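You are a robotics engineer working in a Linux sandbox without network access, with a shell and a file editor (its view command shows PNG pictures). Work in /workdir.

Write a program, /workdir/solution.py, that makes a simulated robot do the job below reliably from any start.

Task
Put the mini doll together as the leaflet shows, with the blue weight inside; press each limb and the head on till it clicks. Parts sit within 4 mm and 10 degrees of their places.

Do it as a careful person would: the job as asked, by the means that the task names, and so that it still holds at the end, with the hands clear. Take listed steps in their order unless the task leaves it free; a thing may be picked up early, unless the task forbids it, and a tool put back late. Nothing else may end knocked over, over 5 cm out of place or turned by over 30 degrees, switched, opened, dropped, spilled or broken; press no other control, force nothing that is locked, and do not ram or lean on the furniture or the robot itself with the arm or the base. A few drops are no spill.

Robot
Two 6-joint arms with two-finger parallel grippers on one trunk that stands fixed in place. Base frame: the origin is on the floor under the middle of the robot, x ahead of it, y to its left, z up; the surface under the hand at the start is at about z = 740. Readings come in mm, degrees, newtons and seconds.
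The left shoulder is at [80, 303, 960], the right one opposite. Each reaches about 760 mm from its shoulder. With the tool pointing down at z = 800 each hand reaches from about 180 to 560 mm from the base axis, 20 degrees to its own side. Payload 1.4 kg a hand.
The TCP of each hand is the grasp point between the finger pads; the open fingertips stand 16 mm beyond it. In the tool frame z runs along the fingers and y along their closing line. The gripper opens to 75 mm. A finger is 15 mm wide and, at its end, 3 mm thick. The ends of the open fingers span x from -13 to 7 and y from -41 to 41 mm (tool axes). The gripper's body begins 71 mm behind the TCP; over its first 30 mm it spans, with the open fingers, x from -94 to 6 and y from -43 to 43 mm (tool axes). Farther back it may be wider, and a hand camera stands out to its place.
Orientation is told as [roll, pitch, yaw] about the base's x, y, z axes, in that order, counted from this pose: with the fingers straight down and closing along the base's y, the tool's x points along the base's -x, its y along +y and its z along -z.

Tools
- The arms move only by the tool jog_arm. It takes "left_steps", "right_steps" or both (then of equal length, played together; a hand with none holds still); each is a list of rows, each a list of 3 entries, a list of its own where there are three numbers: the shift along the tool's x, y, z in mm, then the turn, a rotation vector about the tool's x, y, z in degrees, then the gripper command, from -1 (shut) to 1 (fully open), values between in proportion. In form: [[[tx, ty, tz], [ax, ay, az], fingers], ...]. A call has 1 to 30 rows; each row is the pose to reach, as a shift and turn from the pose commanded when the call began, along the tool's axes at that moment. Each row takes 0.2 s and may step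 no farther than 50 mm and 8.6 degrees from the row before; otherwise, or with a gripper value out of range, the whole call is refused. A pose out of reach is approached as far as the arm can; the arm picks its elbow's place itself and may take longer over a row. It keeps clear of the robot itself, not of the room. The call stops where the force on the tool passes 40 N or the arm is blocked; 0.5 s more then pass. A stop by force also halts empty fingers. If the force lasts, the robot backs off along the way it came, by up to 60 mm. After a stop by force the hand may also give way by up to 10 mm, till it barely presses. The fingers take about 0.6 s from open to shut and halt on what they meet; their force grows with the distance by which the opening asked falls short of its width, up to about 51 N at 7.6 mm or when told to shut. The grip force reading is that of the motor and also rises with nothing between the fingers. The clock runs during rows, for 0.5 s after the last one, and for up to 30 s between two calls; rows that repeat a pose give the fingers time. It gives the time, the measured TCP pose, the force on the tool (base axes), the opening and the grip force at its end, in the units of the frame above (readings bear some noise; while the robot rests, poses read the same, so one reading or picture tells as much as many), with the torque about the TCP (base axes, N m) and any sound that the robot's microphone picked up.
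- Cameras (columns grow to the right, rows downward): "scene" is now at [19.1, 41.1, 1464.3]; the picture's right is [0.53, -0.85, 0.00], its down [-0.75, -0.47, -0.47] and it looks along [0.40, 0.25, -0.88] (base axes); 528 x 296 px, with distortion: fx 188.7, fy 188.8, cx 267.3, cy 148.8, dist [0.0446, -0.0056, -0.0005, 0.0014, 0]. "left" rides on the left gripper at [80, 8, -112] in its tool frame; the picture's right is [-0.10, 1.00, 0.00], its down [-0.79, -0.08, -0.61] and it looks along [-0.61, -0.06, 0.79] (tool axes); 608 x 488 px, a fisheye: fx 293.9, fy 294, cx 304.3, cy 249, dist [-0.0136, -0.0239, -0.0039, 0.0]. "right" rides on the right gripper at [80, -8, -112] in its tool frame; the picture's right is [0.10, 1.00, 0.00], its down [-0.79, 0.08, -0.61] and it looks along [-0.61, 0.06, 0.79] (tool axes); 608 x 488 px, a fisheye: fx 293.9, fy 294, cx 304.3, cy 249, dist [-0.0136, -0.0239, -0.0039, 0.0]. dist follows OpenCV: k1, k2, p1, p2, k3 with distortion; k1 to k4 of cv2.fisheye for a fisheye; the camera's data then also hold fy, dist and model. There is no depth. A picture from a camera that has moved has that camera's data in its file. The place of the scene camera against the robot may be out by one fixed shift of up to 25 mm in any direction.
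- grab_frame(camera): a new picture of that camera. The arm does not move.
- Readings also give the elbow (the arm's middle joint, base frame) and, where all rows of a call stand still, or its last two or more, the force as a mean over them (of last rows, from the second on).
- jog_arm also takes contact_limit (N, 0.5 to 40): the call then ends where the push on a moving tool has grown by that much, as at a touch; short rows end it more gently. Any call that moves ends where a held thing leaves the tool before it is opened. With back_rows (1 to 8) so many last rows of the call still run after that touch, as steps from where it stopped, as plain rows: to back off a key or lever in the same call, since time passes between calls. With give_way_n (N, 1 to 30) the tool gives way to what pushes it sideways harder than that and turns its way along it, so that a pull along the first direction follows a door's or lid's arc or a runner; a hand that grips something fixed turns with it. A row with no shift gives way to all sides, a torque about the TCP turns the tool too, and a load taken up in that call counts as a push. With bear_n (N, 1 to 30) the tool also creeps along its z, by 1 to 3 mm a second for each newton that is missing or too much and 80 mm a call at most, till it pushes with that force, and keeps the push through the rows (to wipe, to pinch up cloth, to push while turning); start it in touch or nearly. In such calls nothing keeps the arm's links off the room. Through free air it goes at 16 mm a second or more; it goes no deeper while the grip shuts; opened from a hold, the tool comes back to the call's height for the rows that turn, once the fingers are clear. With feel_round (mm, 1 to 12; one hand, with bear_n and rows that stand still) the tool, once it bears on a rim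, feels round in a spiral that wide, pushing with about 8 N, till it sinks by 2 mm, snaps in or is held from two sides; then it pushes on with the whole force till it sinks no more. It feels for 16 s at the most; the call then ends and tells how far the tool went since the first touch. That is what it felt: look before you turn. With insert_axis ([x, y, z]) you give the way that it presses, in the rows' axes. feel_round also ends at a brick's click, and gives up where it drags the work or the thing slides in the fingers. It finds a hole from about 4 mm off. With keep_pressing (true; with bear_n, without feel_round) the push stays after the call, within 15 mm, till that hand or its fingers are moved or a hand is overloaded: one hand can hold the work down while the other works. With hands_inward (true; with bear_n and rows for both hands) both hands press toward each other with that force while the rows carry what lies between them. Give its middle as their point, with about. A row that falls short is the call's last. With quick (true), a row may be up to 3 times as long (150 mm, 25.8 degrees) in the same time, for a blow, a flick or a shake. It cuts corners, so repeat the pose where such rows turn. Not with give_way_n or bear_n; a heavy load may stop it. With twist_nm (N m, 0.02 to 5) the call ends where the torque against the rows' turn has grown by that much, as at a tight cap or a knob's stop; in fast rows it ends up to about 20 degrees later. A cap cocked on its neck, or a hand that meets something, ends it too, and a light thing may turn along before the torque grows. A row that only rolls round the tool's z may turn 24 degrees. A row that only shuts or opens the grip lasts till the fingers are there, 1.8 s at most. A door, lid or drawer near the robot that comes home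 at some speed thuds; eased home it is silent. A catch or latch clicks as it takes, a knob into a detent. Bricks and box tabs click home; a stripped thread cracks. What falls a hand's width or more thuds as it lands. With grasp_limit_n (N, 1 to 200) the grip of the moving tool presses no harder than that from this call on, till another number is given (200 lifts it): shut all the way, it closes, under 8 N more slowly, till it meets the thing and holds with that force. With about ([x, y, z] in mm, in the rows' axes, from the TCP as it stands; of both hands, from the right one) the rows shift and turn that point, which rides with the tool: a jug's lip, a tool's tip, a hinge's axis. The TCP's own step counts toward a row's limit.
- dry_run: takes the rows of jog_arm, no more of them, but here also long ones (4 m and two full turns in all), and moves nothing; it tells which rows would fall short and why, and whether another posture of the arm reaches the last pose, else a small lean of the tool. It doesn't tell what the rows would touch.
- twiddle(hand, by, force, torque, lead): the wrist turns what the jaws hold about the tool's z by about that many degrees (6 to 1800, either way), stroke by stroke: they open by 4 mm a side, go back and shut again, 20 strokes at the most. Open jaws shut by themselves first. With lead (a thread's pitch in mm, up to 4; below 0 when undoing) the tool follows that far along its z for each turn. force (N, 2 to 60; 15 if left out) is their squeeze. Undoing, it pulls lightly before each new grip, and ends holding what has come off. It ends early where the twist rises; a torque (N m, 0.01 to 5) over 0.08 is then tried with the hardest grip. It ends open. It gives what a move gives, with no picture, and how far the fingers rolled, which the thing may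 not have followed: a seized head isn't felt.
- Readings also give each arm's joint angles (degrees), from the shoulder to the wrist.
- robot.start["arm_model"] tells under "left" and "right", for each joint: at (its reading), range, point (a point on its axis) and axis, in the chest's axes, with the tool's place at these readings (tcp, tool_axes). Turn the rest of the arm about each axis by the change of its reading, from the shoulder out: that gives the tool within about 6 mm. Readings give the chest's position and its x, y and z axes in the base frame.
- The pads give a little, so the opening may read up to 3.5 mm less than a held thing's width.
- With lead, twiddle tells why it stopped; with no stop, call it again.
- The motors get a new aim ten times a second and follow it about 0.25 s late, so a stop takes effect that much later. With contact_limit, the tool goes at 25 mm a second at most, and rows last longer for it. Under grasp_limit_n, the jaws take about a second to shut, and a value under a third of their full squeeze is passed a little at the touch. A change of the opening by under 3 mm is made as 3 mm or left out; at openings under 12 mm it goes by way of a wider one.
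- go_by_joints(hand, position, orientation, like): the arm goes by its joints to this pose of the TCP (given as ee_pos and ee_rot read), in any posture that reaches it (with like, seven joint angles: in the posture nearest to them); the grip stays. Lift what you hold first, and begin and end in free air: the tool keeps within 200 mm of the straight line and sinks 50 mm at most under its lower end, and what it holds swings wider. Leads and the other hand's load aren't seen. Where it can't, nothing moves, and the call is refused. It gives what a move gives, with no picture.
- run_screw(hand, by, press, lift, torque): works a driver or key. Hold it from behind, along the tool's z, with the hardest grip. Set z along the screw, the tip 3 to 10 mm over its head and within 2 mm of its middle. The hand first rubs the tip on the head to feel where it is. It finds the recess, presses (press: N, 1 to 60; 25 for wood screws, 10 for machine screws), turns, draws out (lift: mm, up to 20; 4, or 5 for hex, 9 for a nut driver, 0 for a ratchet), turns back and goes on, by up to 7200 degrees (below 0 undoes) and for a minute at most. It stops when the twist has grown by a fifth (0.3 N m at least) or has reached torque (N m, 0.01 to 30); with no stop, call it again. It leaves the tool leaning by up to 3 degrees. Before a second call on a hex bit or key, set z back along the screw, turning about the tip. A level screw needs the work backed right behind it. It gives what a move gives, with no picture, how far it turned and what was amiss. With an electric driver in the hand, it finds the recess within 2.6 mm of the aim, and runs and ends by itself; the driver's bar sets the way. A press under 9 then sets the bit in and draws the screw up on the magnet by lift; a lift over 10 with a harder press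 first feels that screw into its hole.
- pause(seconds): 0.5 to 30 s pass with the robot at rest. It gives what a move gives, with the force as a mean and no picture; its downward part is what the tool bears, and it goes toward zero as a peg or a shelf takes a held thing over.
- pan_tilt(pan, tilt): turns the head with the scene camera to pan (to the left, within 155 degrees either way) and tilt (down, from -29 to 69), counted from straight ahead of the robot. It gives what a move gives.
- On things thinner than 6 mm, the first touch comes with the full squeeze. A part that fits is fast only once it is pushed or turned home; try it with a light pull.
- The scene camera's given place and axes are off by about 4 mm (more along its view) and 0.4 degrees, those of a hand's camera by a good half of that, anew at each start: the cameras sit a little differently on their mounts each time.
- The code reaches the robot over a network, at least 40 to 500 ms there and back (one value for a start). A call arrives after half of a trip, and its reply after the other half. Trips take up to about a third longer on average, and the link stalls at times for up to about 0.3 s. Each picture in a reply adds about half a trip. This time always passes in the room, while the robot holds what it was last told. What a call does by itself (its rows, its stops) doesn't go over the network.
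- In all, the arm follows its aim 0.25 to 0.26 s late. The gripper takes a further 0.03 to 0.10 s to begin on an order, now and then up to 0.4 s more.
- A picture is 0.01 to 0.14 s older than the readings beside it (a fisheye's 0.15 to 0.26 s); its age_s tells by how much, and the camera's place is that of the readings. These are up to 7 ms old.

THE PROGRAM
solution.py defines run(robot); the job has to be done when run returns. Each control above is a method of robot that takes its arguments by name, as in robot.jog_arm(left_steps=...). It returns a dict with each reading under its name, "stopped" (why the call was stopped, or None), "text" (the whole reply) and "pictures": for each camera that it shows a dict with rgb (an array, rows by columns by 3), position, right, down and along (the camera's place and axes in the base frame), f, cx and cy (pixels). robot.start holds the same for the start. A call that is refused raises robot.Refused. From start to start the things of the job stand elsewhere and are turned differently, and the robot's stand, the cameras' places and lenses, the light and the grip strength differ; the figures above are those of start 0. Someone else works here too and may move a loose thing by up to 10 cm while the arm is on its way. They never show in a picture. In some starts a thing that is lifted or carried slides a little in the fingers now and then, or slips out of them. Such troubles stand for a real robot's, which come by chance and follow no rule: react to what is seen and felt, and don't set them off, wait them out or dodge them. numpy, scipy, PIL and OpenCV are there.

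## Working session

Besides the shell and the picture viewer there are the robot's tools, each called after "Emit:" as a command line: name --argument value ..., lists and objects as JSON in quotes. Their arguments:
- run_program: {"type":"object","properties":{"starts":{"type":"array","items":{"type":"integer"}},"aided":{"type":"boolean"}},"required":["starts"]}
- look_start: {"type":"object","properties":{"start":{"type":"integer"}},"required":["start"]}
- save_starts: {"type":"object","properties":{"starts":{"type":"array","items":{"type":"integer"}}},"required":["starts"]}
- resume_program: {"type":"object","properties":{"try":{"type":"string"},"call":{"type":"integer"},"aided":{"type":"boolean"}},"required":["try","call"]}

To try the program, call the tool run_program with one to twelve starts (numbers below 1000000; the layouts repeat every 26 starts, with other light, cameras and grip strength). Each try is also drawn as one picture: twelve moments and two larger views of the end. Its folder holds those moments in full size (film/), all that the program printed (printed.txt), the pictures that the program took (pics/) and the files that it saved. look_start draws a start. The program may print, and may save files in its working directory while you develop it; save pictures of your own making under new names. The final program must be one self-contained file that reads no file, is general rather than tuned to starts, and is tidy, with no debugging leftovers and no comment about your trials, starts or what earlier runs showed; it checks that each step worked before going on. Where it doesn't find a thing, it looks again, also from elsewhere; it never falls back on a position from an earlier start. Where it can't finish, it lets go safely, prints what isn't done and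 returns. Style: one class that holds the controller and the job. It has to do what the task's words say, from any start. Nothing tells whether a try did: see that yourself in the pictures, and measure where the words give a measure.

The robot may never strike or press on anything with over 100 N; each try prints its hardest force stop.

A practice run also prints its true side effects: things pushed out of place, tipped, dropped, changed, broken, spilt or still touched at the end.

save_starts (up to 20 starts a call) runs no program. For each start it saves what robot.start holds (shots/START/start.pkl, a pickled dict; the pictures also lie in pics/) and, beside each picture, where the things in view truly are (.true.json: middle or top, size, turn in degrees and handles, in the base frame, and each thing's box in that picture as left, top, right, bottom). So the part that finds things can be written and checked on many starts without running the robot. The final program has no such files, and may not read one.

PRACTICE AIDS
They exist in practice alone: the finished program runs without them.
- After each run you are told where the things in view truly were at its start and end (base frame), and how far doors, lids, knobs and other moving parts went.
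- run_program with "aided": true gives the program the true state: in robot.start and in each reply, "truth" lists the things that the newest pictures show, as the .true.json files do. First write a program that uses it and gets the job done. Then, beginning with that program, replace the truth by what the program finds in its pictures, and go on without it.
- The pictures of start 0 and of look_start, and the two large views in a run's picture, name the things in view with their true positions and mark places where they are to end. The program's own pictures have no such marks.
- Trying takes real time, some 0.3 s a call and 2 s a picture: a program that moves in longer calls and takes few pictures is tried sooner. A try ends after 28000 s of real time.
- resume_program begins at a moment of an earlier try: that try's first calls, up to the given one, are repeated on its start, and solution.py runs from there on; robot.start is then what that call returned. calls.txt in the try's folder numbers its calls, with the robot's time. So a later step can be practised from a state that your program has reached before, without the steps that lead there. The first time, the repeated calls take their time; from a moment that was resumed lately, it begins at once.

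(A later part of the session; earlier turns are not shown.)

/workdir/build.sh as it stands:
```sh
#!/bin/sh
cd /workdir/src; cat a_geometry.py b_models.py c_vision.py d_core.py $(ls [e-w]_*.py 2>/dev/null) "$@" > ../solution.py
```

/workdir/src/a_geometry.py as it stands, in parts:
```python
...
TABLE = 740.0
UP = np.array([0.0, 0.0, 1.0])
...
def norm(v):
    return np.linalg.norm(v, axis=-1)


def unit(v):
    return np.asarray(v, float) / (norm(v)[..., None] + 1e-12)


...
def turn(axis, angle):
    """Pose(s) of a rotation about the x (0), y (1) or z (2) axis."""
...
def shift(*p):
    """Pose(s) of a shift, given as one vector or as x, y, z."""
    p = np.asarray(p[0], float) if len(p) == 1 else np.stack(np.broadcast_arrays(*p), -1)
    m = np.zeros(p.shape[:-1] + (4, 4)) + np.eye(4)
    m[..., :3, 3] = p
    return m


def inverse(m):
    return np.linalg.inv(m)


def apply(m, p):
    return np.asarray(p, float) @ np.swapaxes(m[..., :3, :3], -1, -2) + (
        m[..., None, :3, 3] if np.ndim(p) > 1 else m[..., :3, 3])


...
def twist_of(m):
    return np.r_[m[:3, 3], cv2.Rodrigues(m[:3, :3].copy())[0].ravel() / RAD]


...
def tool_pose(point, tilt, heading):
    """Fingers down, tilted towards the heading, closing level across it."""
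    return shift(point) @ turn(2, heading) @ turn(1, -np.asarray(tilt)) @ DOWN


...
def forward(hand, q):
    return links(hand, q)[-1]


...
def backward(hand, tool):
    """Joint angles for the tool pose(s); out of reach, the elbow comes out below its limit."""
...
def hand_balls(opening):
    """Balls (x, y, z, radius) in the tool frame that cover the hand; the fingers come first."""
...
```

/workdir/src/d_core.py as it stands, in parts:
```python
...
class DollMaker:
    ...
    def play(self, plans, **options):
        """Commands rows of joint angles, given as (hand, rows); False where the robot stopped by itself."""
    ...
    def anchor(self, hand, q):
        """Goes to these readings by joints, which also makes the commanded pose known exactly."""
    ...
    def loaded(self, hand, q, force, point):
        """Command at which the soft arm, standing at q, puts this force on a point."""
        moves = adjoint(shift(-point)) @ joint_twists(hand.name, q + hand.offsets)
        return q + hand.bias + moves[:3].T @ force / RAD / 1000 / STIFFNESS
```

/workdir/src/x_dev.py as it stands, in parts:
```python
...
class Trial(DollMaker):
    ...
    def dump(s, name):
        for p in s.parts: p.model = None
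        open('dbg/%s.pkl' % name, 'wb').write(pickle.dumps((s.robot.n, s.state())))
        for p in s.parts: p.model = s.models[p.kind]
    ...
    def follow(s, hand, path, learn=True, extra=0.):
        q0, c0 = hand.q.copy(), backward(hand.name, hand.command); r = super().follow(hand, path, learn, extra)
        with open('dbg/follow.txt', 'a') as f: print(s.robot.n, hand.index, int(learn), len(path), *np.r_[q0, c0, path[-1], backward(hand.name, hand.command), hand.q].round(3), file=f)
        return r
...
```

View /workdir/tmp/a.png

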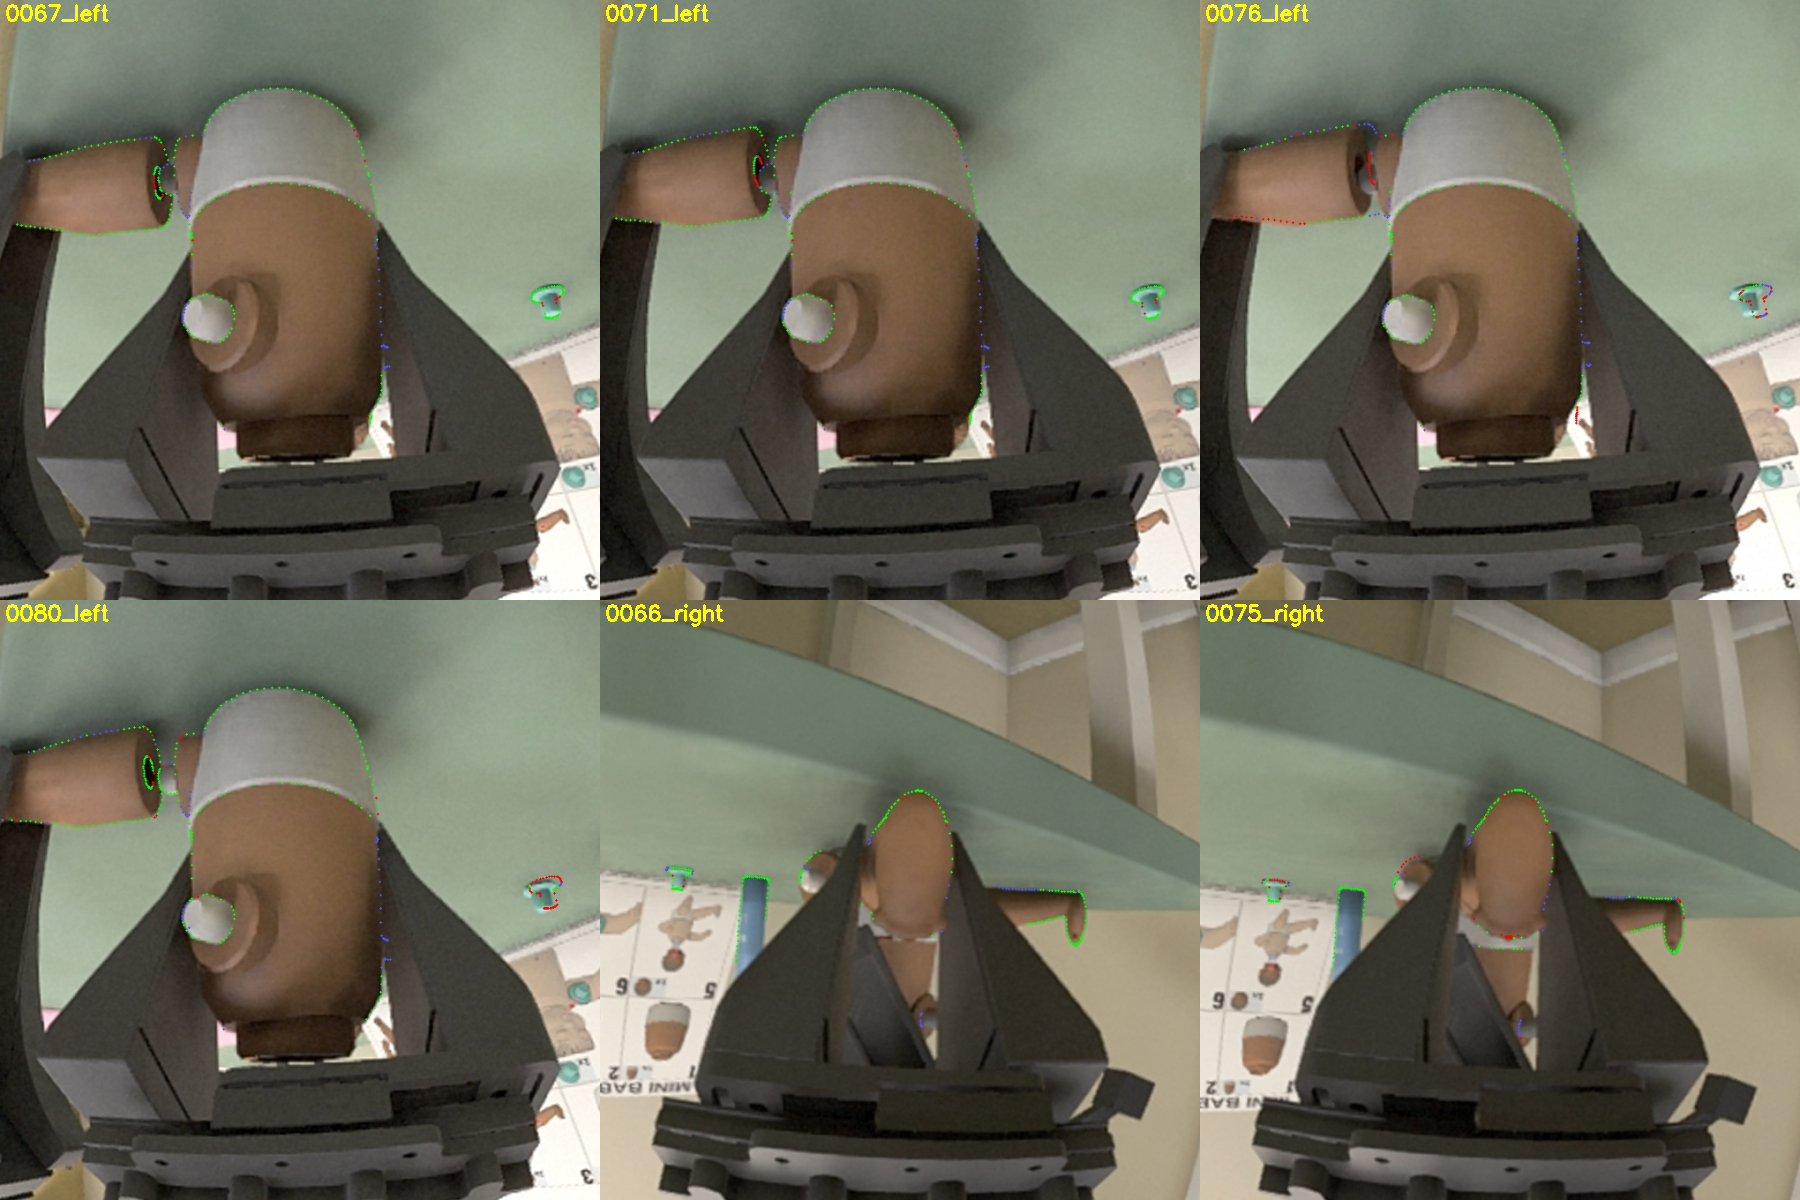

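```bash
cd /workdir; sed -n 20,63p src/e7.py; cat src/e8.py; grep -h STOPPED runs/*/printed.txt | cut -c1-200; cat runs/016_start13/printed.txt | cut -c1-220 | head -40
```

```text
        s.slide(h, s.where(part) @ G, step=6); s.settle(h, s.where(part) @ G, 1); s.look(h, part); s.settle(h, s.where(part) @ G, .7)
        s.set_grip(h, 0); s.hand_over(part, h); s.loosen(part, 1.5, 4); s.look(h, part)
        s.say('gripped', part.kind, h.opening, twist_of(G @ part.pose))
    def release(h, part, opening=OPEN):
        s.set_grip(h, opening); s.hand_over(part, None); s.loosen(part, 1.5, 3); s.put_on_table(part); s.look(h, part)
    torso = s.torso
    print('torso', twist_of(s.where(torso)))
    G = tool_pose((0, 0, 62), 25, -90)
    if abs(wrap(azimuth(-(s.where(torso) @ G)[:3, 0]) + 15)) > 90: G = tool_pose((0, 0, 62), 25, 90)
    print(s.joints_for(L, s.where(torso) @ G))
    pick(L, torso, G); s.slide(L, up(s.where(L), 70))
    site = shift(480, -90, TABLE) @ turn(2, 180)
    M = site @ inverse(torso.pose); print(s.joints_for(L, M))
    jm(L, s.joints_for(L, up(M, 70))); s.slide(L, up(M, 6)); s.look(L, torso); M = site @ inverse(torso.pose); s.settle(L, up(M, 4), 1); s.slide(L, up(M, -2), learn=False)
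    release(L, torso); s.slide(L, up(s.where(L), 100)); jm(L, home['left'])
    s.say('torso at', twist_of(s.where(torso)))
    leg = min(s.parts[3:5], key=lambda p: p.pose[1, 3])
    pick(R, leg, tool_pose((44, 0, 5.0), 46, 180), 50); s.slide(R, up(s.where(R), 60)); s.look(R, leg); s.say('in hand', twist_of(leg.pose))
    def limb_goal(d): return s.where(torso) @ HIP[1] @ shift(d, 0, 0) @ inverse(leg.pose)
    jm(R, s.joints_for(R, up(limb_goal(70), 50)))
    H = tool_pose((0, -3, 45), 56, 90); print(s.joints_for(L, s.where(torso) @ H))
    L.asked = OPEN; jm(L, s.joints_for(L, up(s.where(torso) @ H @ shift(0, 0, -70), 60))); s.slide(L, s.where(torso) @ H @ shift(0, 0, -60)); s.look(L, torso)
    s.slide(L, s.where(torso) @ H, step=8); s.settle(L, s.where(torso) @ H, 1); s.look(L, torso); s.settle(L, s.where(torso) @ H, .6)
    s.set_grip(L, 0); s.loosen(torso, 1, 2); s.look(L, torso); s.say('holder', L.opening, twist_of(s.where(torso)))
    s.slide(R, limb_goal(30)); s.look(R, torso, leg); s.look(L, torso)
    tip = leg.pose[:3, 3]
    s.slide(R, limb_goal(11), step=4); s.settle(R, limb_goal(11), .5, tip); s.look(R, torso, leg); s.look(L, torso); s.settle(R, limb_goal(11), .4, tip)
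    def rel(): return twist_of(inverse(s.where(torso) @ HIP[1]) @ s.where(leg))
    s.dump('ready'); s.say('ready', rel())
    qL = L.q.copy()
    for d in (8, 6, 4, 2, 0):
        s.slide(R, limb_goal(d), step=1, learn=False); s.say('d', d, rel(), R.force)
    s.loosen(leg, .5, 1); s.loosen(torso, .5, 1); s.look(R, torso, leg); s.look(L, torso); s.say('seen', rel())
    qR = s.joints_for(R, limb_goal(0)); seat = s.where(torso) @ HIP[1]; ax = -seat[:3, 0]; pt = seat[:3, 3]; base = s.where(torso)[:3, 3]
    for f in (3, 5, 7, 9, 11, 13, 15, 18, 21, 24, 28):
        fs = np.r_[np.linspace(1, f, 7)[1:], f, f, np.linspace(f, 1, 7)[1:], 1]
        ok = s.play([(R, np.array([s.loaded(R, qR, ax * x, pt) for x in fs])), (L, np.array([s.loaded(L, qL, -ax * x * .9, pt) + s.loaded(L, qL, -UP * min(12, x), base) - qL - L.bias for x in fs]))])
        s.say('f', f, rel(), R.force, L.force, 'dqL', L.q - qL, 'dqR', R.q - qR)
        click = 'click' in s.sounds
        s.loosen(leg, .7, 1.5); s.loosen(torso, 1, 1.5); s.look(R, torso, leg); s.look(L, torso); s.say('seen', rel())
        if not ok or click or norm(rel()[:3]) > 14: break
    s.set_grip(R, 50); s.hand_over(leg, None); s.loosen(leg, 1, 3); s.look(R, torso, leg); s.say('released', rel())
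    s.slide(R, up(s.where(R), 80)); s.set_grip(L, OPEN); s.slide(L, s.where(L) @ shift(0, 0, -70)); s.loosen(leg, 1, 2); s.loosen(torso, 1, 2); s.look(R); s.look(L); s.say('end', rel())
    print(s.robot.truth); s.dump('end')


def run(robot):
    s = Trial(robot); L, R = s.hands
    h = L
    q0 = backward('left', tool_pose((480, -60, 880), 46, -60))
    s.anchor(h, q0); log = []
    band = np.array([.25, 1, .5, .5, .45, .35])
    rng = np.random.default_rng(0)
    for tag, (period, amp, n, mask) in enumerate(((2, 3, 20, 1), (2, 6, 20, 1), (4, 1.6, 28, 1), (4, 2.5, 28, 1), (2, 3, 8, 1), (2, 5, 10, np.array([0, 0, 1, 1, 1, 0])))):
        for k in range(14):
            c = q0 + rng.uniform(-1, 1, 6); a = h.q.copy(); c0 = backward('left', h.command)
            t = np.arange(n)
            wave = np.cos(2 * np.pi * t / period) if period == 2 else np.sign(np.sin(2 * np.pi * (t + .5) / period))
            rows = c + (wave * (1 - t / (n - 1)) * amp)[:, None] * band * mask * [1, 1, -1, 1, 1, 1]
            s.play([(h, rows)]); log.append(np.r_[tag, n, a, c0, c, h.q, np.delete(s.robot.last['left_joint angles'], 2)])
    np.savetxt('log.txt', log)
#124 STOPPED stopped in row 5 (left hand): the arm was blocked; the commanded pose is now the measured one
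#21 STOPPED stopped in row 5 (right hand): the arm was blocked (hand on something outside); the commanded pose is now the measured one
#42 STOPPED stopped in row 5 (right hand): the arm was blocked (hand on something outside); the commanded pose is now the measured one
#62 STOPPED stopped in row 5 (right hand): the arm was blocked (hand on something outside); the commanded pose is now the measured one
#22 STOPPED stopped in row 28 (right hand): the arm was blocked (hand on something outside); the commanded pose is now the measured one
#33 STOPPED stopped in row 7 (right hand): the arm was blocked (hand on something outside); the commanded pose is now the measured one
#150 STOPPED stopped in row 11 (right hand): the arm was blocked; the commanded pose is now the measured one
#142 STOPPED stopped in row 12 (right hand): the arm was blocked; the commanded pose is now the measured one
#80 STOPPED stopped in row 4 (left hand): the arm was blocked (hand on the other arm); the commanded pose is now the measured one
#78 STOPPED stopped in row 2 (left hand): the arm was blocked (arm near the other arm); the commanded pose is now the measured one
```

```bash
cd /workdir; grep -H -E " f [0-9]+ |STOPPED|seen" runs/014*/printed.txt runs/013*/printed.txt runs/010*/printed.txt| cut -c1-230 | sed 's/runs.//; s/.printed.txt//' | head -90
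```

```text
014_start13:#119 seen [ 7.86  0.66 -0.79  0.25 -2.91 -2.74]
014_start13:#120 f 3 [ 0.63  0.15  1.48  0.1  -0.19 -0.16] [-2.8 -0.3  1.2] [1.7 2.  0.8] dqL [-0.79  0.12 -0.52 -0.02  1.21 -0.33] dqR [ 0.1  -0.53  0.01  0.73  0.24  0.1 ]
014_start13:#122 seen [ 1.6  -0.16  0.53 -0.24 -0.47  0.1 ]
014_start13:#123 f 5 [ 1.53 -0.04  0.68 -0.18 -0.27  0.12] [-1.8 -1.   1. ] [ 2.   0.1 -0.6] dqL [-0.8   0.1  -0.39 -0.3   1.2  -0.16] dqR [ 0.1  -0.46  0.16  0.3   0.27  0.03]
014_start13:#125 seen [ 8.43  0.86  1.1   0.29 -1.03 -0.63]
014_start13:#126 f 7 [ 8.33  1.11  1.2   0.35 -1.03 -0.61] [-2.  -0.6  0.3] [ 0.9  0.8 -0.1] dqL [-0.81  0.05 -0.2  -0.63  1.2  -0.03] dqR [ 0.07 -0.47  0.14  0.34  0.27 -0.05]
014_start13:#128 seen [ 9.22  2.13  1.12  0.03 -0.85 -0.19]
014_start13:#129 f 9 [ 9.12  1.95  1.2   0.03 -0.75 -0.2 ] [-2.2 -1.1  0.5] [0.  1.9 0.5] dqL [-0.84  0.05 -0.2  -0.63  1.19 -0.11] dqR [ 0.1  -0.43  0.2   0.14  0.3  -0.03]
014_start13:#131 seen [ 9.77  2.65  0.92 -0.45 -0.56  0.62]
014_start13:#132 f 11 [ 9.78  3.2   1.   -0.52 -0.57  0.59] [-2.9 -0.7  1. ] [ 5.2 -0.4  0.1] dqL [-0.84  0.12 -0.56 -0.13  1.17 -0.2 ] dqR [-0.02 -0.46  0.21  0.15  0.18 -0.05]
014_start13:#134 seen [10.11  3.72  0.32 -1.24 -0.34  1.18]
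014_start13:#135 f 13 [10.07  3.57  0.31 -1.31 -0.34  1.25] [-2.7 -1.2  0.7] [3.9 1.8 0.5] dqL [-0.82  0.04 -0.24 -0.6   1.2  -0.08] dqR [-0.06 -0.46  0.2   0.16  0.05 -0.07]
014_start13:#137 seen [ 9.99  3.77  0.49 -1.91 -0.07  1.4 ]
014_start13:#138 f 15 [ 9.96  3.38  0.57 -1.92  0.04  1.49] [-2.4 -1.   0.2] [0.6 1.1 1. ] dqL [-0.85  0.04 -0.17 -0.66  1.2  -0.16] dqR [-0.03 -0.42  0.27 -0.05 -0.   -0.12]
014_start13:#140 seen [10.13  3.81  0.78 -2.05 -0.15  1.57]
014_start13:#141 f 18 [10.08  3.94  0.77 -2.05 -0.15  1.57] [-2.7 -1.1  1.5] [ 4.2 -0.2  1.2] dqL [-0.84  0.09 -0.31 -0.57  1.22  0.13] dqR [-0.06 -0.42  0.26 -0.05 -0.02 -0.14]
014_start13:#143 seen [10.22  3.65  0.45 -2.09  0.05  1.39]
014_start13:#144 f 21 [ 9.97  3.53  0.15 -2.09  0.05  1.39] [-3.4 -0.5  2.2] [2.  1.4 1.4] dqL [-0.9   0.03 -0.09 -0.8   1.1  -0.14] dqR [-0.04 -0.31  0.19 -0.08 -0.01 -0.13]
014_start13:#146 seen [10.18  3.89  0.26 -2.28 -0.21  1.58]
014_start13:#147 f 24 [ 9.97  3.36  0.47 -2.28 -0.21  1.68] [-0.8 -1.3 -0.7] [1.5 1.4 0. ] dqL [-0.94  0.2  -0.48 -0.4   0.96 -0.12] dqR [ 0.01 -0.34  0.14  0.   -0.04 -0.16]
014_start13:#149 seen [10.27  3.38  0.49 -1.97 -0.02  1.53]
014_start13:#150 STOPPED stopped in row 11 (right hand): the arm was blocked; the commanded pose is now the measured one
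014_start13:#150 f 28 [17.19  4.61 -0.49 -1.76 -2.21  1.52] [-4.1 -0.8  1.4] [-2.1  0.8  1.5] dqL [ 0.52 -0.14  0.15 -2.91  2.8  -0.52] dqR [-0.07 -1.8  -0.01  3.81 -0.02 -0.18]
014_start13:#152 seen [18.15  4.61 -1.06 -2.39 -2.35  1.48]
014_start39:#111 seen [-0.14 -0.98  1.63  0.45  0.18 -0.  ]
014_start39:#112 f 3 [-8.19 -1.6   7.67 -0.28  1.64  0.32] [-0.4  0.4  0.2] [-0.8  0.4 -0.7] dqL [ 0.51 -0.01  0.92  0.79 -0.23  0.39] dqR [-0.05 -0.33 -0.57 -0.78 -0.33 -0.2 ]
014_start39:#114 seen [-7.93 -2.4   7.57 -0.15  1.47  0.83]
014_start39:#115 f 5 [-7.62 -3.    7.36 -0.29  1.47  0.87] [1.  0.2 0.8] [-2.3  1.9  0.3] dqL [ 0.33  0.19  0.91  1.4  -0.27  0.29] dqR [-0.02 -0.31 -0.5  -0.87 -0.44 -0.11]
014_start39:#117 seen [-7.13 -3.07  6.98  0.43  0.93  0.85]
014_start39:#118 f 7 [-4.25 -3.5   4.88  0.32  0.22  1.09] [ 0.8  0.7 -0.7] [-1.4  0.7 -0.4] dqL [ 0.41  0.63  0.39  1.69 -0.15  0.42] dqR [-0.07 -0.38 -0.41 -0.2  -0.77 -0.18]
014_start39:#120 seen [-3.88 -3.17  5.38  0.11  0.52  0.82]
014_start39:#121 f 9 [-4.61 -5.34  5.2  -0.04  0.71  1.06] [ 0.9 -0.8 -2.9] [-1.2 -0.6 -1.4] dqL [ 0.36  1.14  1.1   1.37 -0.14  0.34] dqR [ 0.15 -0.17 -0.44 -0.58 -0.88 -0.11]
014_start39:#123 seen [-4.35 -5.91  4.83 -0.36  0.28  1.44]
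014_start39:#124 f 11 [-1.62 -4.4   2.59 -0.32 -0.52  1.33] [-0.9  0.3 -1.3] [-1.4  0.2 -1.3] dqL [ 0.41  1.21  1.28  1.45 -0.13  0.44] dqR [-0.05 -0.22 -0.46  0.28 -0.98 -0.15]
014_start39:#126 seen [-2.18 -4.18  2.15 -0.43 -2.18  1.12]
014_start39:#127 f 13 [-2.67 -4.02  2.39 -0.3  -1.98  1.18] [-0.1  1.5 -0.7] [ 0.   0.  -0.5] dqL [ 0.38  1.3   0.87  1.29 -0.05  0.69] dqR [-0.04 -0.17 -0.39 -0.04 -0.91 -0.29]
014_start39:#129 seen [-2.55 -3.89  2.38  0.53 -2.3   0.96]
014_start39:#130 f 15 [-2.92 -3.88  2.77  0.46 -2.31  1.13] [-0.8 -0.3 -1. ] [ 3.3 -1.5 -2.4] dqL [ 0.23  1.65  1.25  1.17 -0.09  0.49] dqR [-0.15 -0.22 -0.48  0.09 -1.16 -0.44]
014_start39:#132 seen [-2.98 -3.98  2.5   0.09 -3.31  1.34]
014_start39:#133 f 18 [-3.58 -2.62  3.27  0.36 -3.1   1.16] [ 0.8  1.7 -1.5] [ 1.2 -0.6 -1.3] dqL [ 0.52  1.25  1.79  0.88 -0.01  0.81] dqR [-0.19 -0.27 -0.43 -0.09 -0.85 -0.55]
014_start39:#135 seen [-3.47 -2.62  2.52  0.88 -5.18  1.32]
014_start39:#136 f 21 [-2.84 -4.45  1.94  0.75 -5.28  1.57] [-1.  -0.8  0.3] [-0.2 -0.1 -1.3] dqL [0.3  1.51 1.12 1.52 0.27 0.61] dqR [-0.02 -0.22 -0.4  -0.07 -1.   -0.49]
014_start39:#138 seen [-2.48 -5.12 -0.27  0.4  -7.37  2.08]
014_start39:#139 f 24 [-3.16 -6.09  0.58  0.39 -7.16  1.98] [ 0.9  2.1 -1.6] [ 1.7 -1.6 -1.7] dqL [0.31 1.45 1.11 1.34 0.33 0.6 ] dqR [ 0.19 -0.27 -0.41 -0.21 -0.78 -0.28]
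014_start39:#141 seen [-3.25 -6.32  0.14  0.2  -7.59  2.11]
014_start39:#142 STOPPED stopped in row 12 (right hand): the arm was blocked; the commanded pose is now the measured one
014_start39:#142 f 28 [  9.89  -9.86  -3.87  -0.02 -10.72   3.43] [-3.6 -1.9  1. ] [ 2.3 -0.2  0. ] dqL [0.92 1.71 1.29 2.73 1.2  1.98] dqR [ 0.3  -1.63 -0.17  3.98 -2.02 -0.75]
014_start39:#144 seen [ 10.06 -10.01  -4.     0.29 -10.96   3.59]
014_start65:#117 seen [-2.56 -0.46  1.61 -0.28  0.62  0.63]
014_start65:#118 f 3 [-7.37 -0.14  5.95 -0.29  1.63 -0.06] [ 0.3 -0.2 -0.8] [1.5 0.1 0. ] dqL [ 0.08 -0.04  0.16  0.14 -0.49  0.36] dqR [-0.16  0.05 -0.38 -1.34 -0.14 -0.05]
014_start65:#120 seen [-10.59   1.61   5.22  -0.39   2.33   0.01]
014_start65:#121 f 5 [-13.06   2.08   7.7   -0.33   3.13  -0.15] [ 1.5  0.3 -0.2] [0.1 0.8 2.1] dqL [ 0.01  0.06  0.09  0.3  -1.09  0.46] dqR [-0.16  0.1  -0.31 -2.24  0.09 -0.08]
014_start65:#123 seen [-14.81   2.37   7.53  -0.23   3.7    0.07]
013_start13:#22 STOPPED stopped in row 28 (right hand): the arm was blocked (hand on something outside); the commanded pose is now the measured one
013_start13:#33 STOPPED stopped in row 7 (right hand): the arm was blocked (hand on something outside); the commanded pose is now the measured one
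010_start13:#115 seen [ 6.18 -0.31 -2.69  0.56 -0.52  0.29]
010_start13:#116 f 2 [ 5.27  0.03 -2.27  0.42 -0.63  0.33] [-4.2 -2.3  1.4] [3.  0.2 3.1] dqL [-0.22  0.01  0.15 -0.5   0.45 -0.04] dqR [ 0.22 -0.28  0.71  0.24  0.09 -0.25]
010_start13:#117 f 4 [ 4.58  0.9  -1.59  0.35 -0.52  0.1 ] [-6.  -2.8  0.7] [4.  1.1 7.8] dqL [-0.15  0.09  0.2  -0.16  0.46  0.26] dqR [ 0.11 -0.34  0.67  0.25  0.15 -0.13]
010_start13:#119 seen [ 4.82  0.61 -1.23  0.36 -0.2   0.36]
010_start13:#120 f 6 [ 4.24  1.42 -0.81  0.43 -0.2   0.19] [-7.5 -3.5 -0.7] [6.7 1.7 9.7] dqL [-0.1   0.1   0.39 -0.46  0.39  0.48] dqR [ 0.05 -0.37  0.53  0.43  0.27 -0.1 ]
010_start13:#121 f 8 [ 3.71  1.8  -0.24  0.5  -0.1   0.11] [-9.8 -4.3  0.6] [6.2 2.6 9.5] dqL [-0.07  0.16  0.23 -0.12  0.25  0.43] dqR [ 0.03 -0.41  0.49  0.43  0.37 -0.13]
010_start13:#123 seen [ 3.91  1.85 -0.21  0.34 -0.06  0.16]
010_start13:#124 STOPPED stopped in row 5 (left hand): the arm was blocked; the commanded pose is now the measured one
010_start13:#124 f 10 [ 5.91  0.33 -2.65  0.28 -0.66  0.42] [ 0.1  0.  -0.5] [0.7 0.7 0.3] dqL [-0.25  0.13 -0.09 -1.68  0.89  0.02] dqR [ 0.18 -0.24  0.4   0.93  0.13 -0.07]
```

```bash
cd /workdir; cat > src/e10.py <<'E'


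def run(robot):
    s = Trial(robot); L, R = s.hands
    def balls(P, op): b = hand_balls(op); return np.c_[apply(P, b[:, :3]), b[:, 3]]
    def gap(a, b):
        d = norm(a[:, None, :3] - b[None, :, :3]) - a[:, None, 3] - b[None, :, 3]; i, j = np.unravel_index(d.argmin(), d.shape); return d.min(), i, j
    def jm(h, q):
        n = int(np.abs(q - h.q).max() / 6) + 1; s.follow(h, np.linspace(h.q, q, n + 1)[1:])
    for name, A, B in (('opposite', tool_pose((450, 30, 900), 45, -90), tool_pose((450, -120, 900), 45, 90)),
                       ('level', tool_pose((450, 30, 950), 85, -90), tool_pose((450, -120, 950), 85, 90)),
                       ('square', tool_pose((490, 20, 900), 30, -55), tool_pose((490, 20, 867), 0, 35) @ shift(0, 0, 0))):
        if name == 'square': B = shift(490, 20, 865) @ turn(2, 35) @ shift(-150, 0, 0) @ tool_pose((0, 0, 0), 48, 0)
        s.anchor(R, backward('right', tool_pose((350, -300, 950), 20, 20)))
        s.anchor(L, backward('left', A)); s.anchor(R, backward('right', B))
        d = unit((A[:3, 3] - B[:3, 3]) * [1, 1, 0])
        for h, P, sg in ((R, B, 1), (L, A, -1)):
            rows = [twist_of(inverse(P) @ shift(d * sg * k * 10) @ P) for k in range(1, 31)]
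            r = robot.dry_run(**{h.name + '_steps': [[t[:3].tolist(), t[3:].tolist(), 1] for t in rows]})
            print(name, h.name, r['text'][:900])
            print([int(gap(balls(shift(d * k * 10) @ B, 75), balls(A, 75))[0]) for k in range(1, 31)])
        for k in range(6, 26, 1):
            ok = s.play([(R, np.array([backward('right', shift(d * k * 10) @ B)] * 3))])
            print(k, ok, 'R', (forward('right', R.q)[:3, 3] - B[:3, 3]) @ d, R.force, 'L', (forward('left', L.q)[:3, 3] - A[:3, 3]) @ d, L.force, gap(balls(forward('right', R.q), 75), balls(forward('left', L.q), 75)))
            if not ok: break
        s.play([(R, np.array([backward('right', B)] * 3))])
E
./build.sh x_dev.py e10.py
```

```text
(no output)
```

Emit:
run_program --starts '[13]' --aided true

```text
start 13: the program ran to its end; ended at 92 s after 78 calls; force stops 0; side effects: none; picture: runs/020_start13/film.png
truly, at the start (base frame, mm): mini doll torso middle [491.0, 185.0, 788.0], turned 13.0 degrees; body weight middle [683.0, -12.0, 781.0], turned 3.0 degrees; mini doll leg middle [511.0, 100.0, 758.0], turned -18.0 degrees; mini doll leg middle [472.0, -202.0, 758.0], turned 7.0 degrees; mini doll arm middle [627.0, 139.0, 750.0], turned 150.0 degrees; mini doll arm middle [666.0, -172.0, 750.0], turned -169.0 degrees; mini doll head middle [676.0, -291.0, 774.0], turned 17.0 degrees
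truly, at the end (base frame, mm): mini doll torso middle [491.0, 185.0, 788.0], turned 13.0 degrees; body weight middle [683.0, -12.0, 781.0], turned 3.0 degrees; mini doll leg middle [511.0, 100.0, 758.0], turned -18.0 degrees; mini doll leg middle [472.0, -202.0, 758.0], turned 7.0 degrees; mini doll arm middle [627.0, 139.0, 750.0], turned 150.0 degrees; mini doll arm middle [666.0, -172.0, 750.0], turned -169.0 degrees; mini doll head middle [676.0, -291.0, 774.0], turned 17.0 degrees; magnetic soother middle [686.0, -74.0, 748.0], turned -96.0 degrees; leaflet middle [878.0, -186.0, 873.0], turned -92.0 degrees
64(18), np.int64(41))
9 True R 83.82270966764015 [-6.1 -3.   0.7] L 12.387210960997528 [-0.6  4.4 -1.4] (np.float64(4.436352087085822), np.int64(18), np.int64(41))
10 True R 90.98281255719067 [-6.7 -5.   1.4] L 21.52186128958647 [ 1.2  4.8 -0.6] (np.float64(3.754848377359224), np.int64(18), np.int64(41))
11 True R 98.36410349923402 [-7.9 -5.4  2. ] L 30.836657065779843 [ 0.4  5.  -1.8] (np.float64(3.095016709889169), np.int64(18), np.int64(41))
12 True R 104.94255743573477 [-9.8 -5.7  1.6] L 39.348615836430184 [ 4.   6.5 -1. ] (np.float64(2.7223244367188), np.int64(18), np.int64(41))
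13 True R 112.85638220924024 [-11.5  -8.2   2.6] L 49.08947267886289 [ 5.4  8.2 -2.8] (np.float64(2.173982704983409), np.int64(18), np.int64(41))
14 True R 119.90176981152071 [-13.5  -8.8   2.5] L 58.109407720181714 [ 6.2  8.5 -2.8] (np.float64(1.3727552797663023), np.int64(18), np.int64(41))
15 True R 120.85212218717491 [-13.   -8.8   2.4] L 59.36286335275785 [ 6.4  8.7 -3. ] (np.float64(1.4299413957903937), np.int64(18), np.int64(41))
16 True R 120.85212218717491 [-12.   -9.5   2. ] L 59.44477855718669 [ 6.4  7.9 -2.5] (np.float64(1.5169992036272646), np.int64(18), np.int64(41))
17 True R 120.93403739160382 [-12.9  -8.9   3.3] L 59.526693761615476 [ 6.3  9.1 -2.7] (np.float64(1.516999203627158), np.int64(18), np.int64(41))
18 True R 120.93403739160382 [-12.3  -9.5   3. ] L 59.526693761615476 [ 6.4  8.2 -2.3] (np.float64(1.516999203627158), np.int64(18), np.int64(41))
19 True R 121.01595259603268 [-12.7  -9.    2.4] L 59.60860896604451 [ 6.4  7.8 -3.2] (np.float64(1.5169992036270727), np.int64(18), np.int64(41))
20 True R 121.01595259603255 [-12.3  -9.9   2.7] L 59.60860896604451 [ 6.6  8.5 -2.5] (np.float64(1.4500926061086794), np.int64(18), np.int64(41))
21 True R 121.09786780046151 [-13.1  -8.6   2.1] L 59.74788181410851 [ 6.2  9.5 -2.3] (np.float64(1.4184847253794857), np.int64(18), np.int64(41))
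22 True R 121.09786780046151 [-13.   -8.4   2.3] L 59.74788181410845 [ 6.   9.3 -2.3] (np.float64(1.4564180745831905), np.int64(18), np.int64(41))
23 True R 121.09786780046151 [-11.7  -9.    2.7] L 59.82979701853738 [ 6.7  9.3 -2.1] (np.float64(1.5434404141591678), np.int64(18), np.int64(41))
24 True R 121.17978300489033 [-12.3  -8.5   2.9] L 59.82979701853738 [ 6.7  8.  -2. ] (np.float64(1.456418074583432), np.int64(18), np.int64(41))
25 True R 121.17978300489033 [-12.3  -8.9   3. ] L 59.82979701853738 [ 6.2  8.1 -2.1] (np.float64(1.456418074583432), np.int64(18), np.int64(41))
```

```bash
cd /workdir; sed -E 's/np\.(float|int)64//g; s/([0-9]\.[0-9])[0-9]{5,}/\1/g' runs/020_start13/printed.txt | cut -c1-700
```

```text
opposite right right hand would fall short: row 20, 21, 22, 23, 24, 25, 26, 27, 28, 29, 30 (row 20: the arm would meet the other arm; short by 10.0 mm and 0.0 degrees; no clear posture reaches the last pose from here)
[86, 76, 66, 56, 46, 36, 26, 16, 6, -3, -13, -16, -14, -21, -31, -32, -42, -43, -35, -33, -39, -49, -59, -62, -52, -47, -57, -64, -54, -44]
opposite left left hand would fall short: row 20, 21, 22, 23, 24, 25, 26, 27, 28, 29, 30 (row 20: the arm would meet the other arm; short by 5.0 mm and 0.0 degrees; no clear posture reaches the last pose from here)
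[86, 76, 66, 56, 46, 36, 26, 16, 6, -3, -13, -16, -14, -21, -31, -32, -42, -43, -35, -33, -39, -49, -59, -62, -52, -47, -57, -64, -54, -44]
6 True R 58.3 [-2.6 -0.2 -0.1] L 2.8 [-2.4  0.6  0.5] ((40.8), (18), (40))
7 True R 67.3 [-2.4 -1.3 -0.2] L 2.7 [-2.7  0.7  0.5] ((31.6), (18), (40))
8 True R 78.0 [-3.1 -1.  -0.6] L 2.7 [-1.5  1.9  0.4] ((21.0), (18), (40))
9 True R 88.2 [-2.9 -1.7 -0.1] L 2.7 [-2.4  1.2 -0.1] ((10.8), (18), (40))
10 True R 96.3 [-3.4 -3.3 -1.6] L 2.9 [-2.2  1.2 -0.2] ((2.6), (18), (40))
11 True R 100.1 [-4.3 -4.1 -1. ] L 5.1 [-2.1  3.4  1. ] ((-0.0), (18), (40))
12 True R 104.8 [-3.8 -7.1 -1. ] L 9.6 [-1.5  6.3  0.4] ((-1.2), (18), (40))
13 True R 109.6 [-3.  -9.8 -0.7] L 15.4 [-0.1  8.2  0.8] ((-2.0), (18), (40))
14 True R 113.3 [ -4.1 -11.7  -0.1] L 20.6 [ 0.  10.3 -0.1] ((-3.0), (18), (40))
15 True R 116.6 [ -2.7 -13.8  -1. ] L 26.0 [ 0.7 12.2  0.8] ((-4.2), (18), (40))
16 True R 121.0 [ -3.6 -16.9  -0.3] L 31.5 [-0.6 13.9  0.4] ((-4.7), (18), (40))
17 True R 124.6 [ -3.7 -18.7   0.3] L 36.7 [-0.1 16.2  0.4] ((-5.5), (18), (40))
18 True R 127.1 [ -3.2 -21.5  -0.7] L 42.2 [ 1.1 18.9  1.3] ((-5.9), (18), (40))
19 True R 130.7 [ -3.1 -22.5   0.4] L 48.3 [-1.3 19.9  1.7] ((-6.8), (18), (40))
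20 True R 130.7 [ -4.4 -24.5   0.2] L 48.4 [-0.1 20.1  0.4] ((-6.7), (18), (40))
21 True R 130.8 [ -4.4 -22.3  -0.2] L 48.5 [ 0.5 20.3  0.3] ((-6.7), (18), (40))
22 True R 130.8 [ -3.6 -22.9   0.1] L 48.6 [ 0.2 19.7  1. ] ((-6.8), (18), (40))
23 True R 130.8 [ -4.4 -23.5   0.1] L 48.7 [-0.1 18.9 -0.4] ((-6.8), (18), (40))
24 True R 130.8 [ -3.6 -23.2  -0.6] L 48.8 [ 0.1 19.3  0.5] ((-6.7), (18), (40))
25 True R 130.8 [ -3.5 -22.3  -0.6] L 48.8 [ 0.4 19.4 -0.4] ((-6.6), (18), (40))
level right every row is in reach
[108, 98, 88, 78, 68, 58, 48, 38, 28, 18, 8, -1, -5, -5, -9, -9, -9, -9, -13, -12, -17, -13, -15, -20, -23, -21, -22, -20, -26, -31]
level left every row is in reach
[108, 98, 88, 78, 68, 58, 48, 38, 28, 18, 8, -1, -5, -5, -9, -9, -9, -9, -13, -12, -17, -13, -15, -20, -23, -21, -22, -20, -26, -31]
6 True R 59.1 [ 0.3 -0.7 -0.2] L -1.0 [ 1.4 -0.9 -1.4] ((58.8), (0), (22))
7 True R 69.3 [ 0.5 -0.8  0.9] L -1.1 [ 2.4 -0.2 -1.5] ((49.2), (0), (22))
8 True R 79.3 [-1.8 -1.7  0.8] L -1.1 [ 1.7 -0.6 -0.9] ((39.3), (0), (22))
9 True R 87.7 [-1.6 -1.8  1.6] L -1.0 [ 1.5  0.5 -0.6] ((31.0), (0), (22))
10 True R 98.4 [-3.3 -0.8  1. ] L -1.0 [ 2.4 -0.8 -0.7] ((20.6), (0), (22))
11 True R 108.0 [-1.9 -1.6  0.8] L -0.9 [ 1.9 -0.9 -0.9] ((11.5), (0), (22))
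12 True R 114.9 [-2.5 -3.2  0.3] L -0.3 [ 2.7  0.4 -1. ] ((5.4), (0), (22))
13 True R 120.5 [-2.  -5.1  0.5] L 3.8 [ 2.2  2.4 -0.7] ((3.5), (0), (22))
14 True R 125.2 [-2.1 -7.2  0.4] L 8.5 [ 3.1  4.4 -0.8] ((2.9), (0), (22))
15 True R 130.0 [ -1.8 -10.1   0.8] L 12.7 [ 2.8  6.8 -1.7] ((2.1), (0), (22))
16 True R 134.6 [ -2.2 -13.2   0.9] L 17.4 [ 3.   9.2 -0.5] ((1.8), (0), (22))
17 True R 140.3 [ -4.  -14.9   0.4] L 22.2 [ 2.2 11.6 -0.9] ((1.1), (0), (22))
18 True R 145.3 [ -3.1 -18.2   1.1] L 26.9 [ 2.3 14.2 -1. ] ((0.8), (0), (22))
19 True R 150.9 [ -2.8 -20.8   1.4] L 32.1 [ 2.3 16.4 -0.9] ((0.0), (0), (24))
20 True R 155.8 [ -2.1 -22.8   1.8] L 36.6 [ 2.7 18.3 -1.9] ((-1.0), (0), (24))
21 True R 160.1 [ -3.1 -24.9   1.4] L 40.8 [ 3.3 20.3 -2.4] ((-1.2), (0), (24))
22 True R 164.6 [ -3.5 -25.6   1.9] L 45.2 [ 4.  22.5 -2.2] ((-2.4), (0), (24))
23 True R 169.5 [ -3.3 -29.1   2.5] L 50.8 [ 2.5 24.9 -2.1] ((-2.8), (0), (24))
24 True R 174.8 [ -4.6 -30.7   2.7] L 56.5 [ 2.7 27.3 -2.1] ((-3.7), (0), (24))
25 True R 179.8 [ -3.6 -32.    3.2] L 61.9 [ 3.  28.1 -2.1] ((-4.9), (0), (24))
square right right hand would fall short: row 15, 16, 17, 18, 19, 20, 21, 22, 23, 24, 25, 26, 27, 28, 29, 30 (row 15: the arm would meet the other arm; short by 8.0 mm and 0.0 degrees; no clear posture reaches the last pose from here)
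[61, 52, 42, 33, 24, 15, 8, 0, -10, -19, -24, -25, -28, -31, -34, -33, -35, -33, -36, -33, -36, -38, -45, -50, -49, -43, -35, -34, -28, -20]
square left left hand would fall short: row 15, 16, 17, 18, 19, 20, 21, 22, 23, 24, 25, 26, 27, 28, 29, 30 (row 15: the arm would meet the other arm; short by 11.0 mm and 0.0 degrees; no clear posture reaches the last pose from here)
[61, 52, 42, 33, 24, 15, 8, 0, -10, -19, -24, -25, -28, -31, -34, -33, -35, -33, -36, -33, -36, -38, -45, -50, -49, -43, -35, -34, -28, -20]
6 True R 56.7 [-2.8 -2.   0.4] L -1.0 [-3.   2.  -0.2] ((18.8), (18), (41))
7 True R 66.9 [-2.7 -1.1 -0.1] L -1.0 [-3.7  1.4 -0.4] ((9.8), (18), (41))
8 True R 74.8 [-3.8 -3.2  1.1] L 2.1 [-2.   2.6 -0.1] ((5.7), (18), (41))
9 True R 83.8 [-6.1 -3.   0.7] L 12.3 [-0.6  4.4 -1.4] ((4.4), (18), (41))
10 True R 90.9 [-6.7 -5.   1.4] L 21.5 [ 1.2  4.8 -0.6] ((3.7), (18), (41))
11 True R 98.3 [-7.9 -5.4  2. ] L 30.8 [ 0.4  5.  -1.8] ((3.0), (18), (41))
12 True R 104.9 [-9.8 -5.7  1.6] L 39.3 [ 4.   6.5 -1. ] ((2.7), (18), (41))
13 True R 112.8 [-11.5  -8.2   2.6] L 49.0 [ 5.4  8.2 -2.8] ((2.1), (18), (41))
14 True R 119.9 [-13.5  -8.8   2.5] L 58.1 [ 6.2  8.5 -2.8] ((1.3), (18), (41))
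15 True R 120.8 [-13.   -8.8   2.4] L 59.3 [ 6.4  8.7 -3. ] ((1.4), (18), (41))
16 True R 120.8 [-12.   -9.5   2. ] L 59.4 [ 6.4  7.9 -2.5] ((1.5), (18), (41))
17 True R 120.9 [-12.9  -8.9   3.3] L 59.5 [ 6.3  9.1 -2.7] ((1.5), (18), (41))
18 True R 120.9 [-12.3  -9.5   3. ] L 59.5 [ 6.4  8.2 -2.3] ((1.5), (18), (41))
19 True R 121.0 [-12.7  -9.    2.4] L 59.6 [ 6.4  7.8 -3.2] ((1.5), (18), (41))
20 True R 121.0 [-12.3  -9.9   2.7] L 59.6 [ 6.6  8.5 -2.5] ((1.4), (18), (41))
21 True R 121.0 [-13.1  -8.6   2.1] L 59.7 [ 6.2  9.5 -2.3] ((1.4), (18), (41))
22 True R 121.0 [-13.   -8.4   2.3] L 59.7 [ 6.   9.3 -2.3] ((1.4), (18), (41))
23 True R 121.0 [-11.7  -9.    2.7] L 59.8 [ 6.7  9.3 -2.1] ((1.5), (18), (41))
24 True R 121.1 [-12.3  -8.5   2.9] L 59.8 [ 6.7  8.  -2. ] ((1.4), (18), (41))
25 True R 121.1 [-12.3  -8.9   3. ] L 59.8 [ 6.2  8.1 -2.1] ((1.4), (18), (41))
```

```bash
cd /workdir; cat > tmp/c.py <<'E'
import sys; sys.path.insert(0,'dev')
from off import *
def balls(P,op,sel): b=hand_balls(op)[sel]; return np.c_[apply(P,b[:,:3]),b[:,3]]
def gap(a,b): return (norm(a[:,None,:3]-b[None,:,:3])-a[:,None,3]-b[None,:,3]).min()
S={'palm':slice(44,60),'w105':slice(60,61),'w135':slice(61,62),'w165':slice(62,63),'box':slice(63,64),'cam':slice(64,69)}
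for name,A,B,k in (('opposite', tool_pose((450, 30, 900), 45, -90), tool_pose((450, -120, 900), 45, 90),192),
  ('level', tool_pose((450, 30, 950), 85, -90), tool_pose((450, -120, 950), 85, 90),300),
  ('square', tool_pose((490, 20, 900), 30, -55), shift(490, 20, 865) @ turn(2, 35) @ shift(-150, 0, 0) @ tool_pose((0, 0, 0), 48, 0),141)):
    d = unit((A[:3, 3] - B[:3, 3]) * [1, 1, 0]); B=shift(d*k)@B
    print(name, list(S))
    for a in S: print('  ',a,[int(gap(balls(A,75,S[a]),balls(B,75,S[b]))) for b in S])
E
python3 tmp/c.py
```

```text
opposite ['palm', 'w105', 'w135', 'w165', 'box', 'cam']
   palm [-23, -35, -20, 7, -2, 22]
   w105 [-35, -21, 2, 30, -26, 44]
   w135 [-20, 2, 20, 43, -21, 69]
   w165 [7, 30, 43, 63, 1, 97]
   box [-2, -26, -21, 1, -31, 34]
   cam [22, 44, 69, 97, 34, 109]
level ['palm', 'w105', 'w135', 'w165', 'box', 'cam']
   palm [-31, -19, 7, 37, -17, 29]
   w105 [-19, -14, 15, 45, 4, 41]
   w135 [7, 15, 45, 75, 27, 70]
   w165 [37, 45, 75, 105, 54, 99]
   box [-17, 4, 27, 54, -7, 70]
   cam [29, 41, 70, 99, 70, 51]
square ['palm', 'w105', 'w135', 'w165', 'box', 'cam']
   palm [-25, -15, 0, 22, -30, 49]
   w105 [-10, 8, 18, 37, -21, 73]
   w135 [13, 29, 33, 44, 1, 90]
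   w165 [40, 55, 53, 59, 28, 111]
   box [16, 31, 36, 50, 2, 93]
   cam [19, 49, 58, 73, 32, 108]
```

```bash
cd /workdir; cat > src/e11.py <<'E'


def run(robot):
    import re
    s = Trial(robot); L, R = s.hands
    def balls(P, op): b = hand_balls(op); return np.c_[apply(P, b[:, :3]), b[:, 3]]
    def gap(a, b): return (norm(a[:, None, :3] - b[None, :, :3]) - a[:, None, 3] - b[None, :, 3]).min()
    s.anchor(R, backward('right', tool_pose((480, -120, 850), 45, 70)))
    s.anchor(L, backward('left', tool_pose((480, 120, 850), 45, -70)))
    data = []
    for limb, seat, G, hz in (('leg', shift(29, 0, 14.8), tool_pose((53, 0, 5.5), 48, 180), 45), ('arm', shift(28, 0, 68), tool_pose((20, 0, 8), 48, 180), 60)):
        for phi in (90, 115, 135, 155, 180):
            for tilt in (35, 48, 58):
                out = []
                for share, down in ((1, .3), (.7, .7), (.4, 1), (0, 1.1)):
                    T = shift(480, 0, TABLE) @ turn(2, phi / 2 + 180)
                    B = T @ seat @ G; A = tool_pose((480, 0, TABLE + hz), tilt, -phi / 2)
                    qL, qR = backward('left', A), backward('right', B); ax = -T[:3, 0]; pt = (T @ seat)[:3, 3]
                    fs = np.r_[0, np.arange(29) * 1.25]
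                    PR = forward('right', np.array([s.loaded(R, qR, ax * x, pt) for x in fs]))
                    PL = forward('left', np.array([s.loaded(L, qL, -ax * x * share - UP * x * down, A[:3, 3]) for x in fs]))
                    rows = {h.name + '_steps': [[t[:3].tolist(), t[3:].tolist(), 0] for t in map(twist_of, inverse(h.command) @ P)] for h, P in ((L, PL), (R, PR))}
                    try: text = robot.dry_run(**rows)['text']
                    except robot.Refused as e: text = str(e)
                    m = re.findall(r'\(row (\d+): ([^;]*);', text)
                    out.append(' '.join('%.0f%s' % (fs[int(k) - 1], 'M' if 'other arm' in w else w[:25]) for k, w in m) or text[:12])
                    data.append((PL, PR, text))
                print(limb, phi, tilt, 'gap %.0f' % gap(balls(A, 50), balls(B, 24)), out)
    pickle.dump(data, open('guard.pkl', 'wb'))
E
./build.sh x_dev.py e11.py
```

```text
(no output)
```

Emit:
run_program --starts '[13]' --aided true

```text
start 13: the program ran to its end; ended at 26 s after 122 calls; force stops 0; side effects: none; picture: runs/021_start13/film.png
truly, at the start (base frame, mm): mini doll torso middle [491.0, 185.0, 788.0], turned 13.0 degrees; body weight middle [683.0, -12.0, 781.0], turned 3.0 degrees; mini doll leg middle [511.0, 100.0, 758.0], turned -18.0 degrees; mini doll leg middle [472.0, -202.0, 758.0], turned 7.0 degrees; mini doll arm middle [627.0, 139.0, 750.0], turned 150.0 degrees; mini doll arm middle [666.0, -172.0, 750.0], turned -169.0 degrees; mini doll head middle [676.0, -291.0, 774.0], turned 17.0 degrees
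truly, at the end (base frame, mm): mini doll torso middle [491.0, 185.0, 788.0], turned 13.0 degrees; body weight middle [683.0, -12.0, 781.0], turned 3.0 degrees; mini doll leg middle [511.0, 100.0, 758.0], turned -18.0 degrees; mini doll leg middle [472.0, -202.0, 758.0], turned 7.0 degrees; mini doll arm middle [627.0, 139.0, 750.0], turned 150.0 degrees; mini doll arm middle [666.0, -172.0, 750.0], turned -169.0 degrees; mini doll head middle [676.0, -291.0, 774.0], turned 17.0 degrees; magnetic soother middle [686.0, -74.0, 748.0], turned -96.0 degrees; leaflet middle [878.0, -186.0, 873.0], turned -92.0 degrees
leg 90 35 gap 13 ['6M 8M', '8M 6M', '6M', '11M']
leg 90 48 gap 13 ['8M 10M', '10M 9M', '10M 10M', '14M']
leg 90 58 gap 14 ['10M 11M', '11M 10M', 'every row is', 'every row is']
leg 115 35 gap 12 ['every row is', 'every row is', 'every row is', '19M 18M']
leg 115 48 gap 20 ['14M 15M', '16M 18M', '19M 18M', 'every row is']
leg 115 58 gap 26 ['16M 18M', 'every row is', 'every row is', 'every row is']
leg 135 35 gap 14 ['every row is', '18M 14M', 'every row is', '22M 21M']
leg 135 48 gap 25 ['19M', '22M 21M', '21M 22M', 'every row is']
leg 135 58 gap 37 ['every row is', 'every row is', 'every row is', 'every row is']
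leg 155 35 gap 12 ['every row is', 'every row is', '30M 15M', '30M 21M']
leg 155 48 gap 32 ['every row is', '25M', '28M 26M', 'every row is']
leg 155 58 gap 49 ['every row is', '28M', 'every row is', 'every row is']
leg 180 35 gap 23 ['15M', 'every row is', '14M', '20M']
leg 180 48 gap 45 ['every row is', 'every row is', 'every row is', '28M']
leg 180 58 gap 62 ['every row is', 'every row is', '26M 28M', 'every row is']
arm 90 35 gap -15 ['2M 1M', 'every row is', 'every row is', '2M 1M']
arm 90 48 gap -11 ['1M 2M', '4M 2M', '5M 2M', '4M 5M']
arm 90 58 gap -13 ['6M 5M', 'every row is', 'every row is', '6M 5M']
arm 115 35 gap -16 ['every row is', 'every row is', '4M 5M', '10M 9M']
arm 115 48 gap -13 ['9M 8M', 'every row is', '12M 11M', 'every row is']
arm 115 58 gap -2 ['every row is', 'every row is', 'every row is', 'every row is']
arm 135 35 gap -10 ['8M 6M', '8M', '11M 8M', '11M 12M']
arm 135 48 gap -5 ['every row is', 'every row is', '16M 15M', '16M 18M']
arm 135 58 gap 5 ['every row is', '16M', 'every row is', 'every row is']
arm 155 35 gap -15 ['every row is', '8M', 'every row is', '9M']
arm 155 48 gap 0 ['14M 12M', 'every row is', 'every row is', '29M']
arm 155 58 gap 15 ['19M', 'every row is', '22M', 'every row is']
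arm 180 35 gap -4 ['10M', '8M', 'every row is', 'every row is']
arm 180 48 gap 12 ['every row is', '11M', 'every row is', '34M 29M']
arm 180 58 gap 28 ['16M 15M', 'every row is', 'every row is', 'every row is']
```

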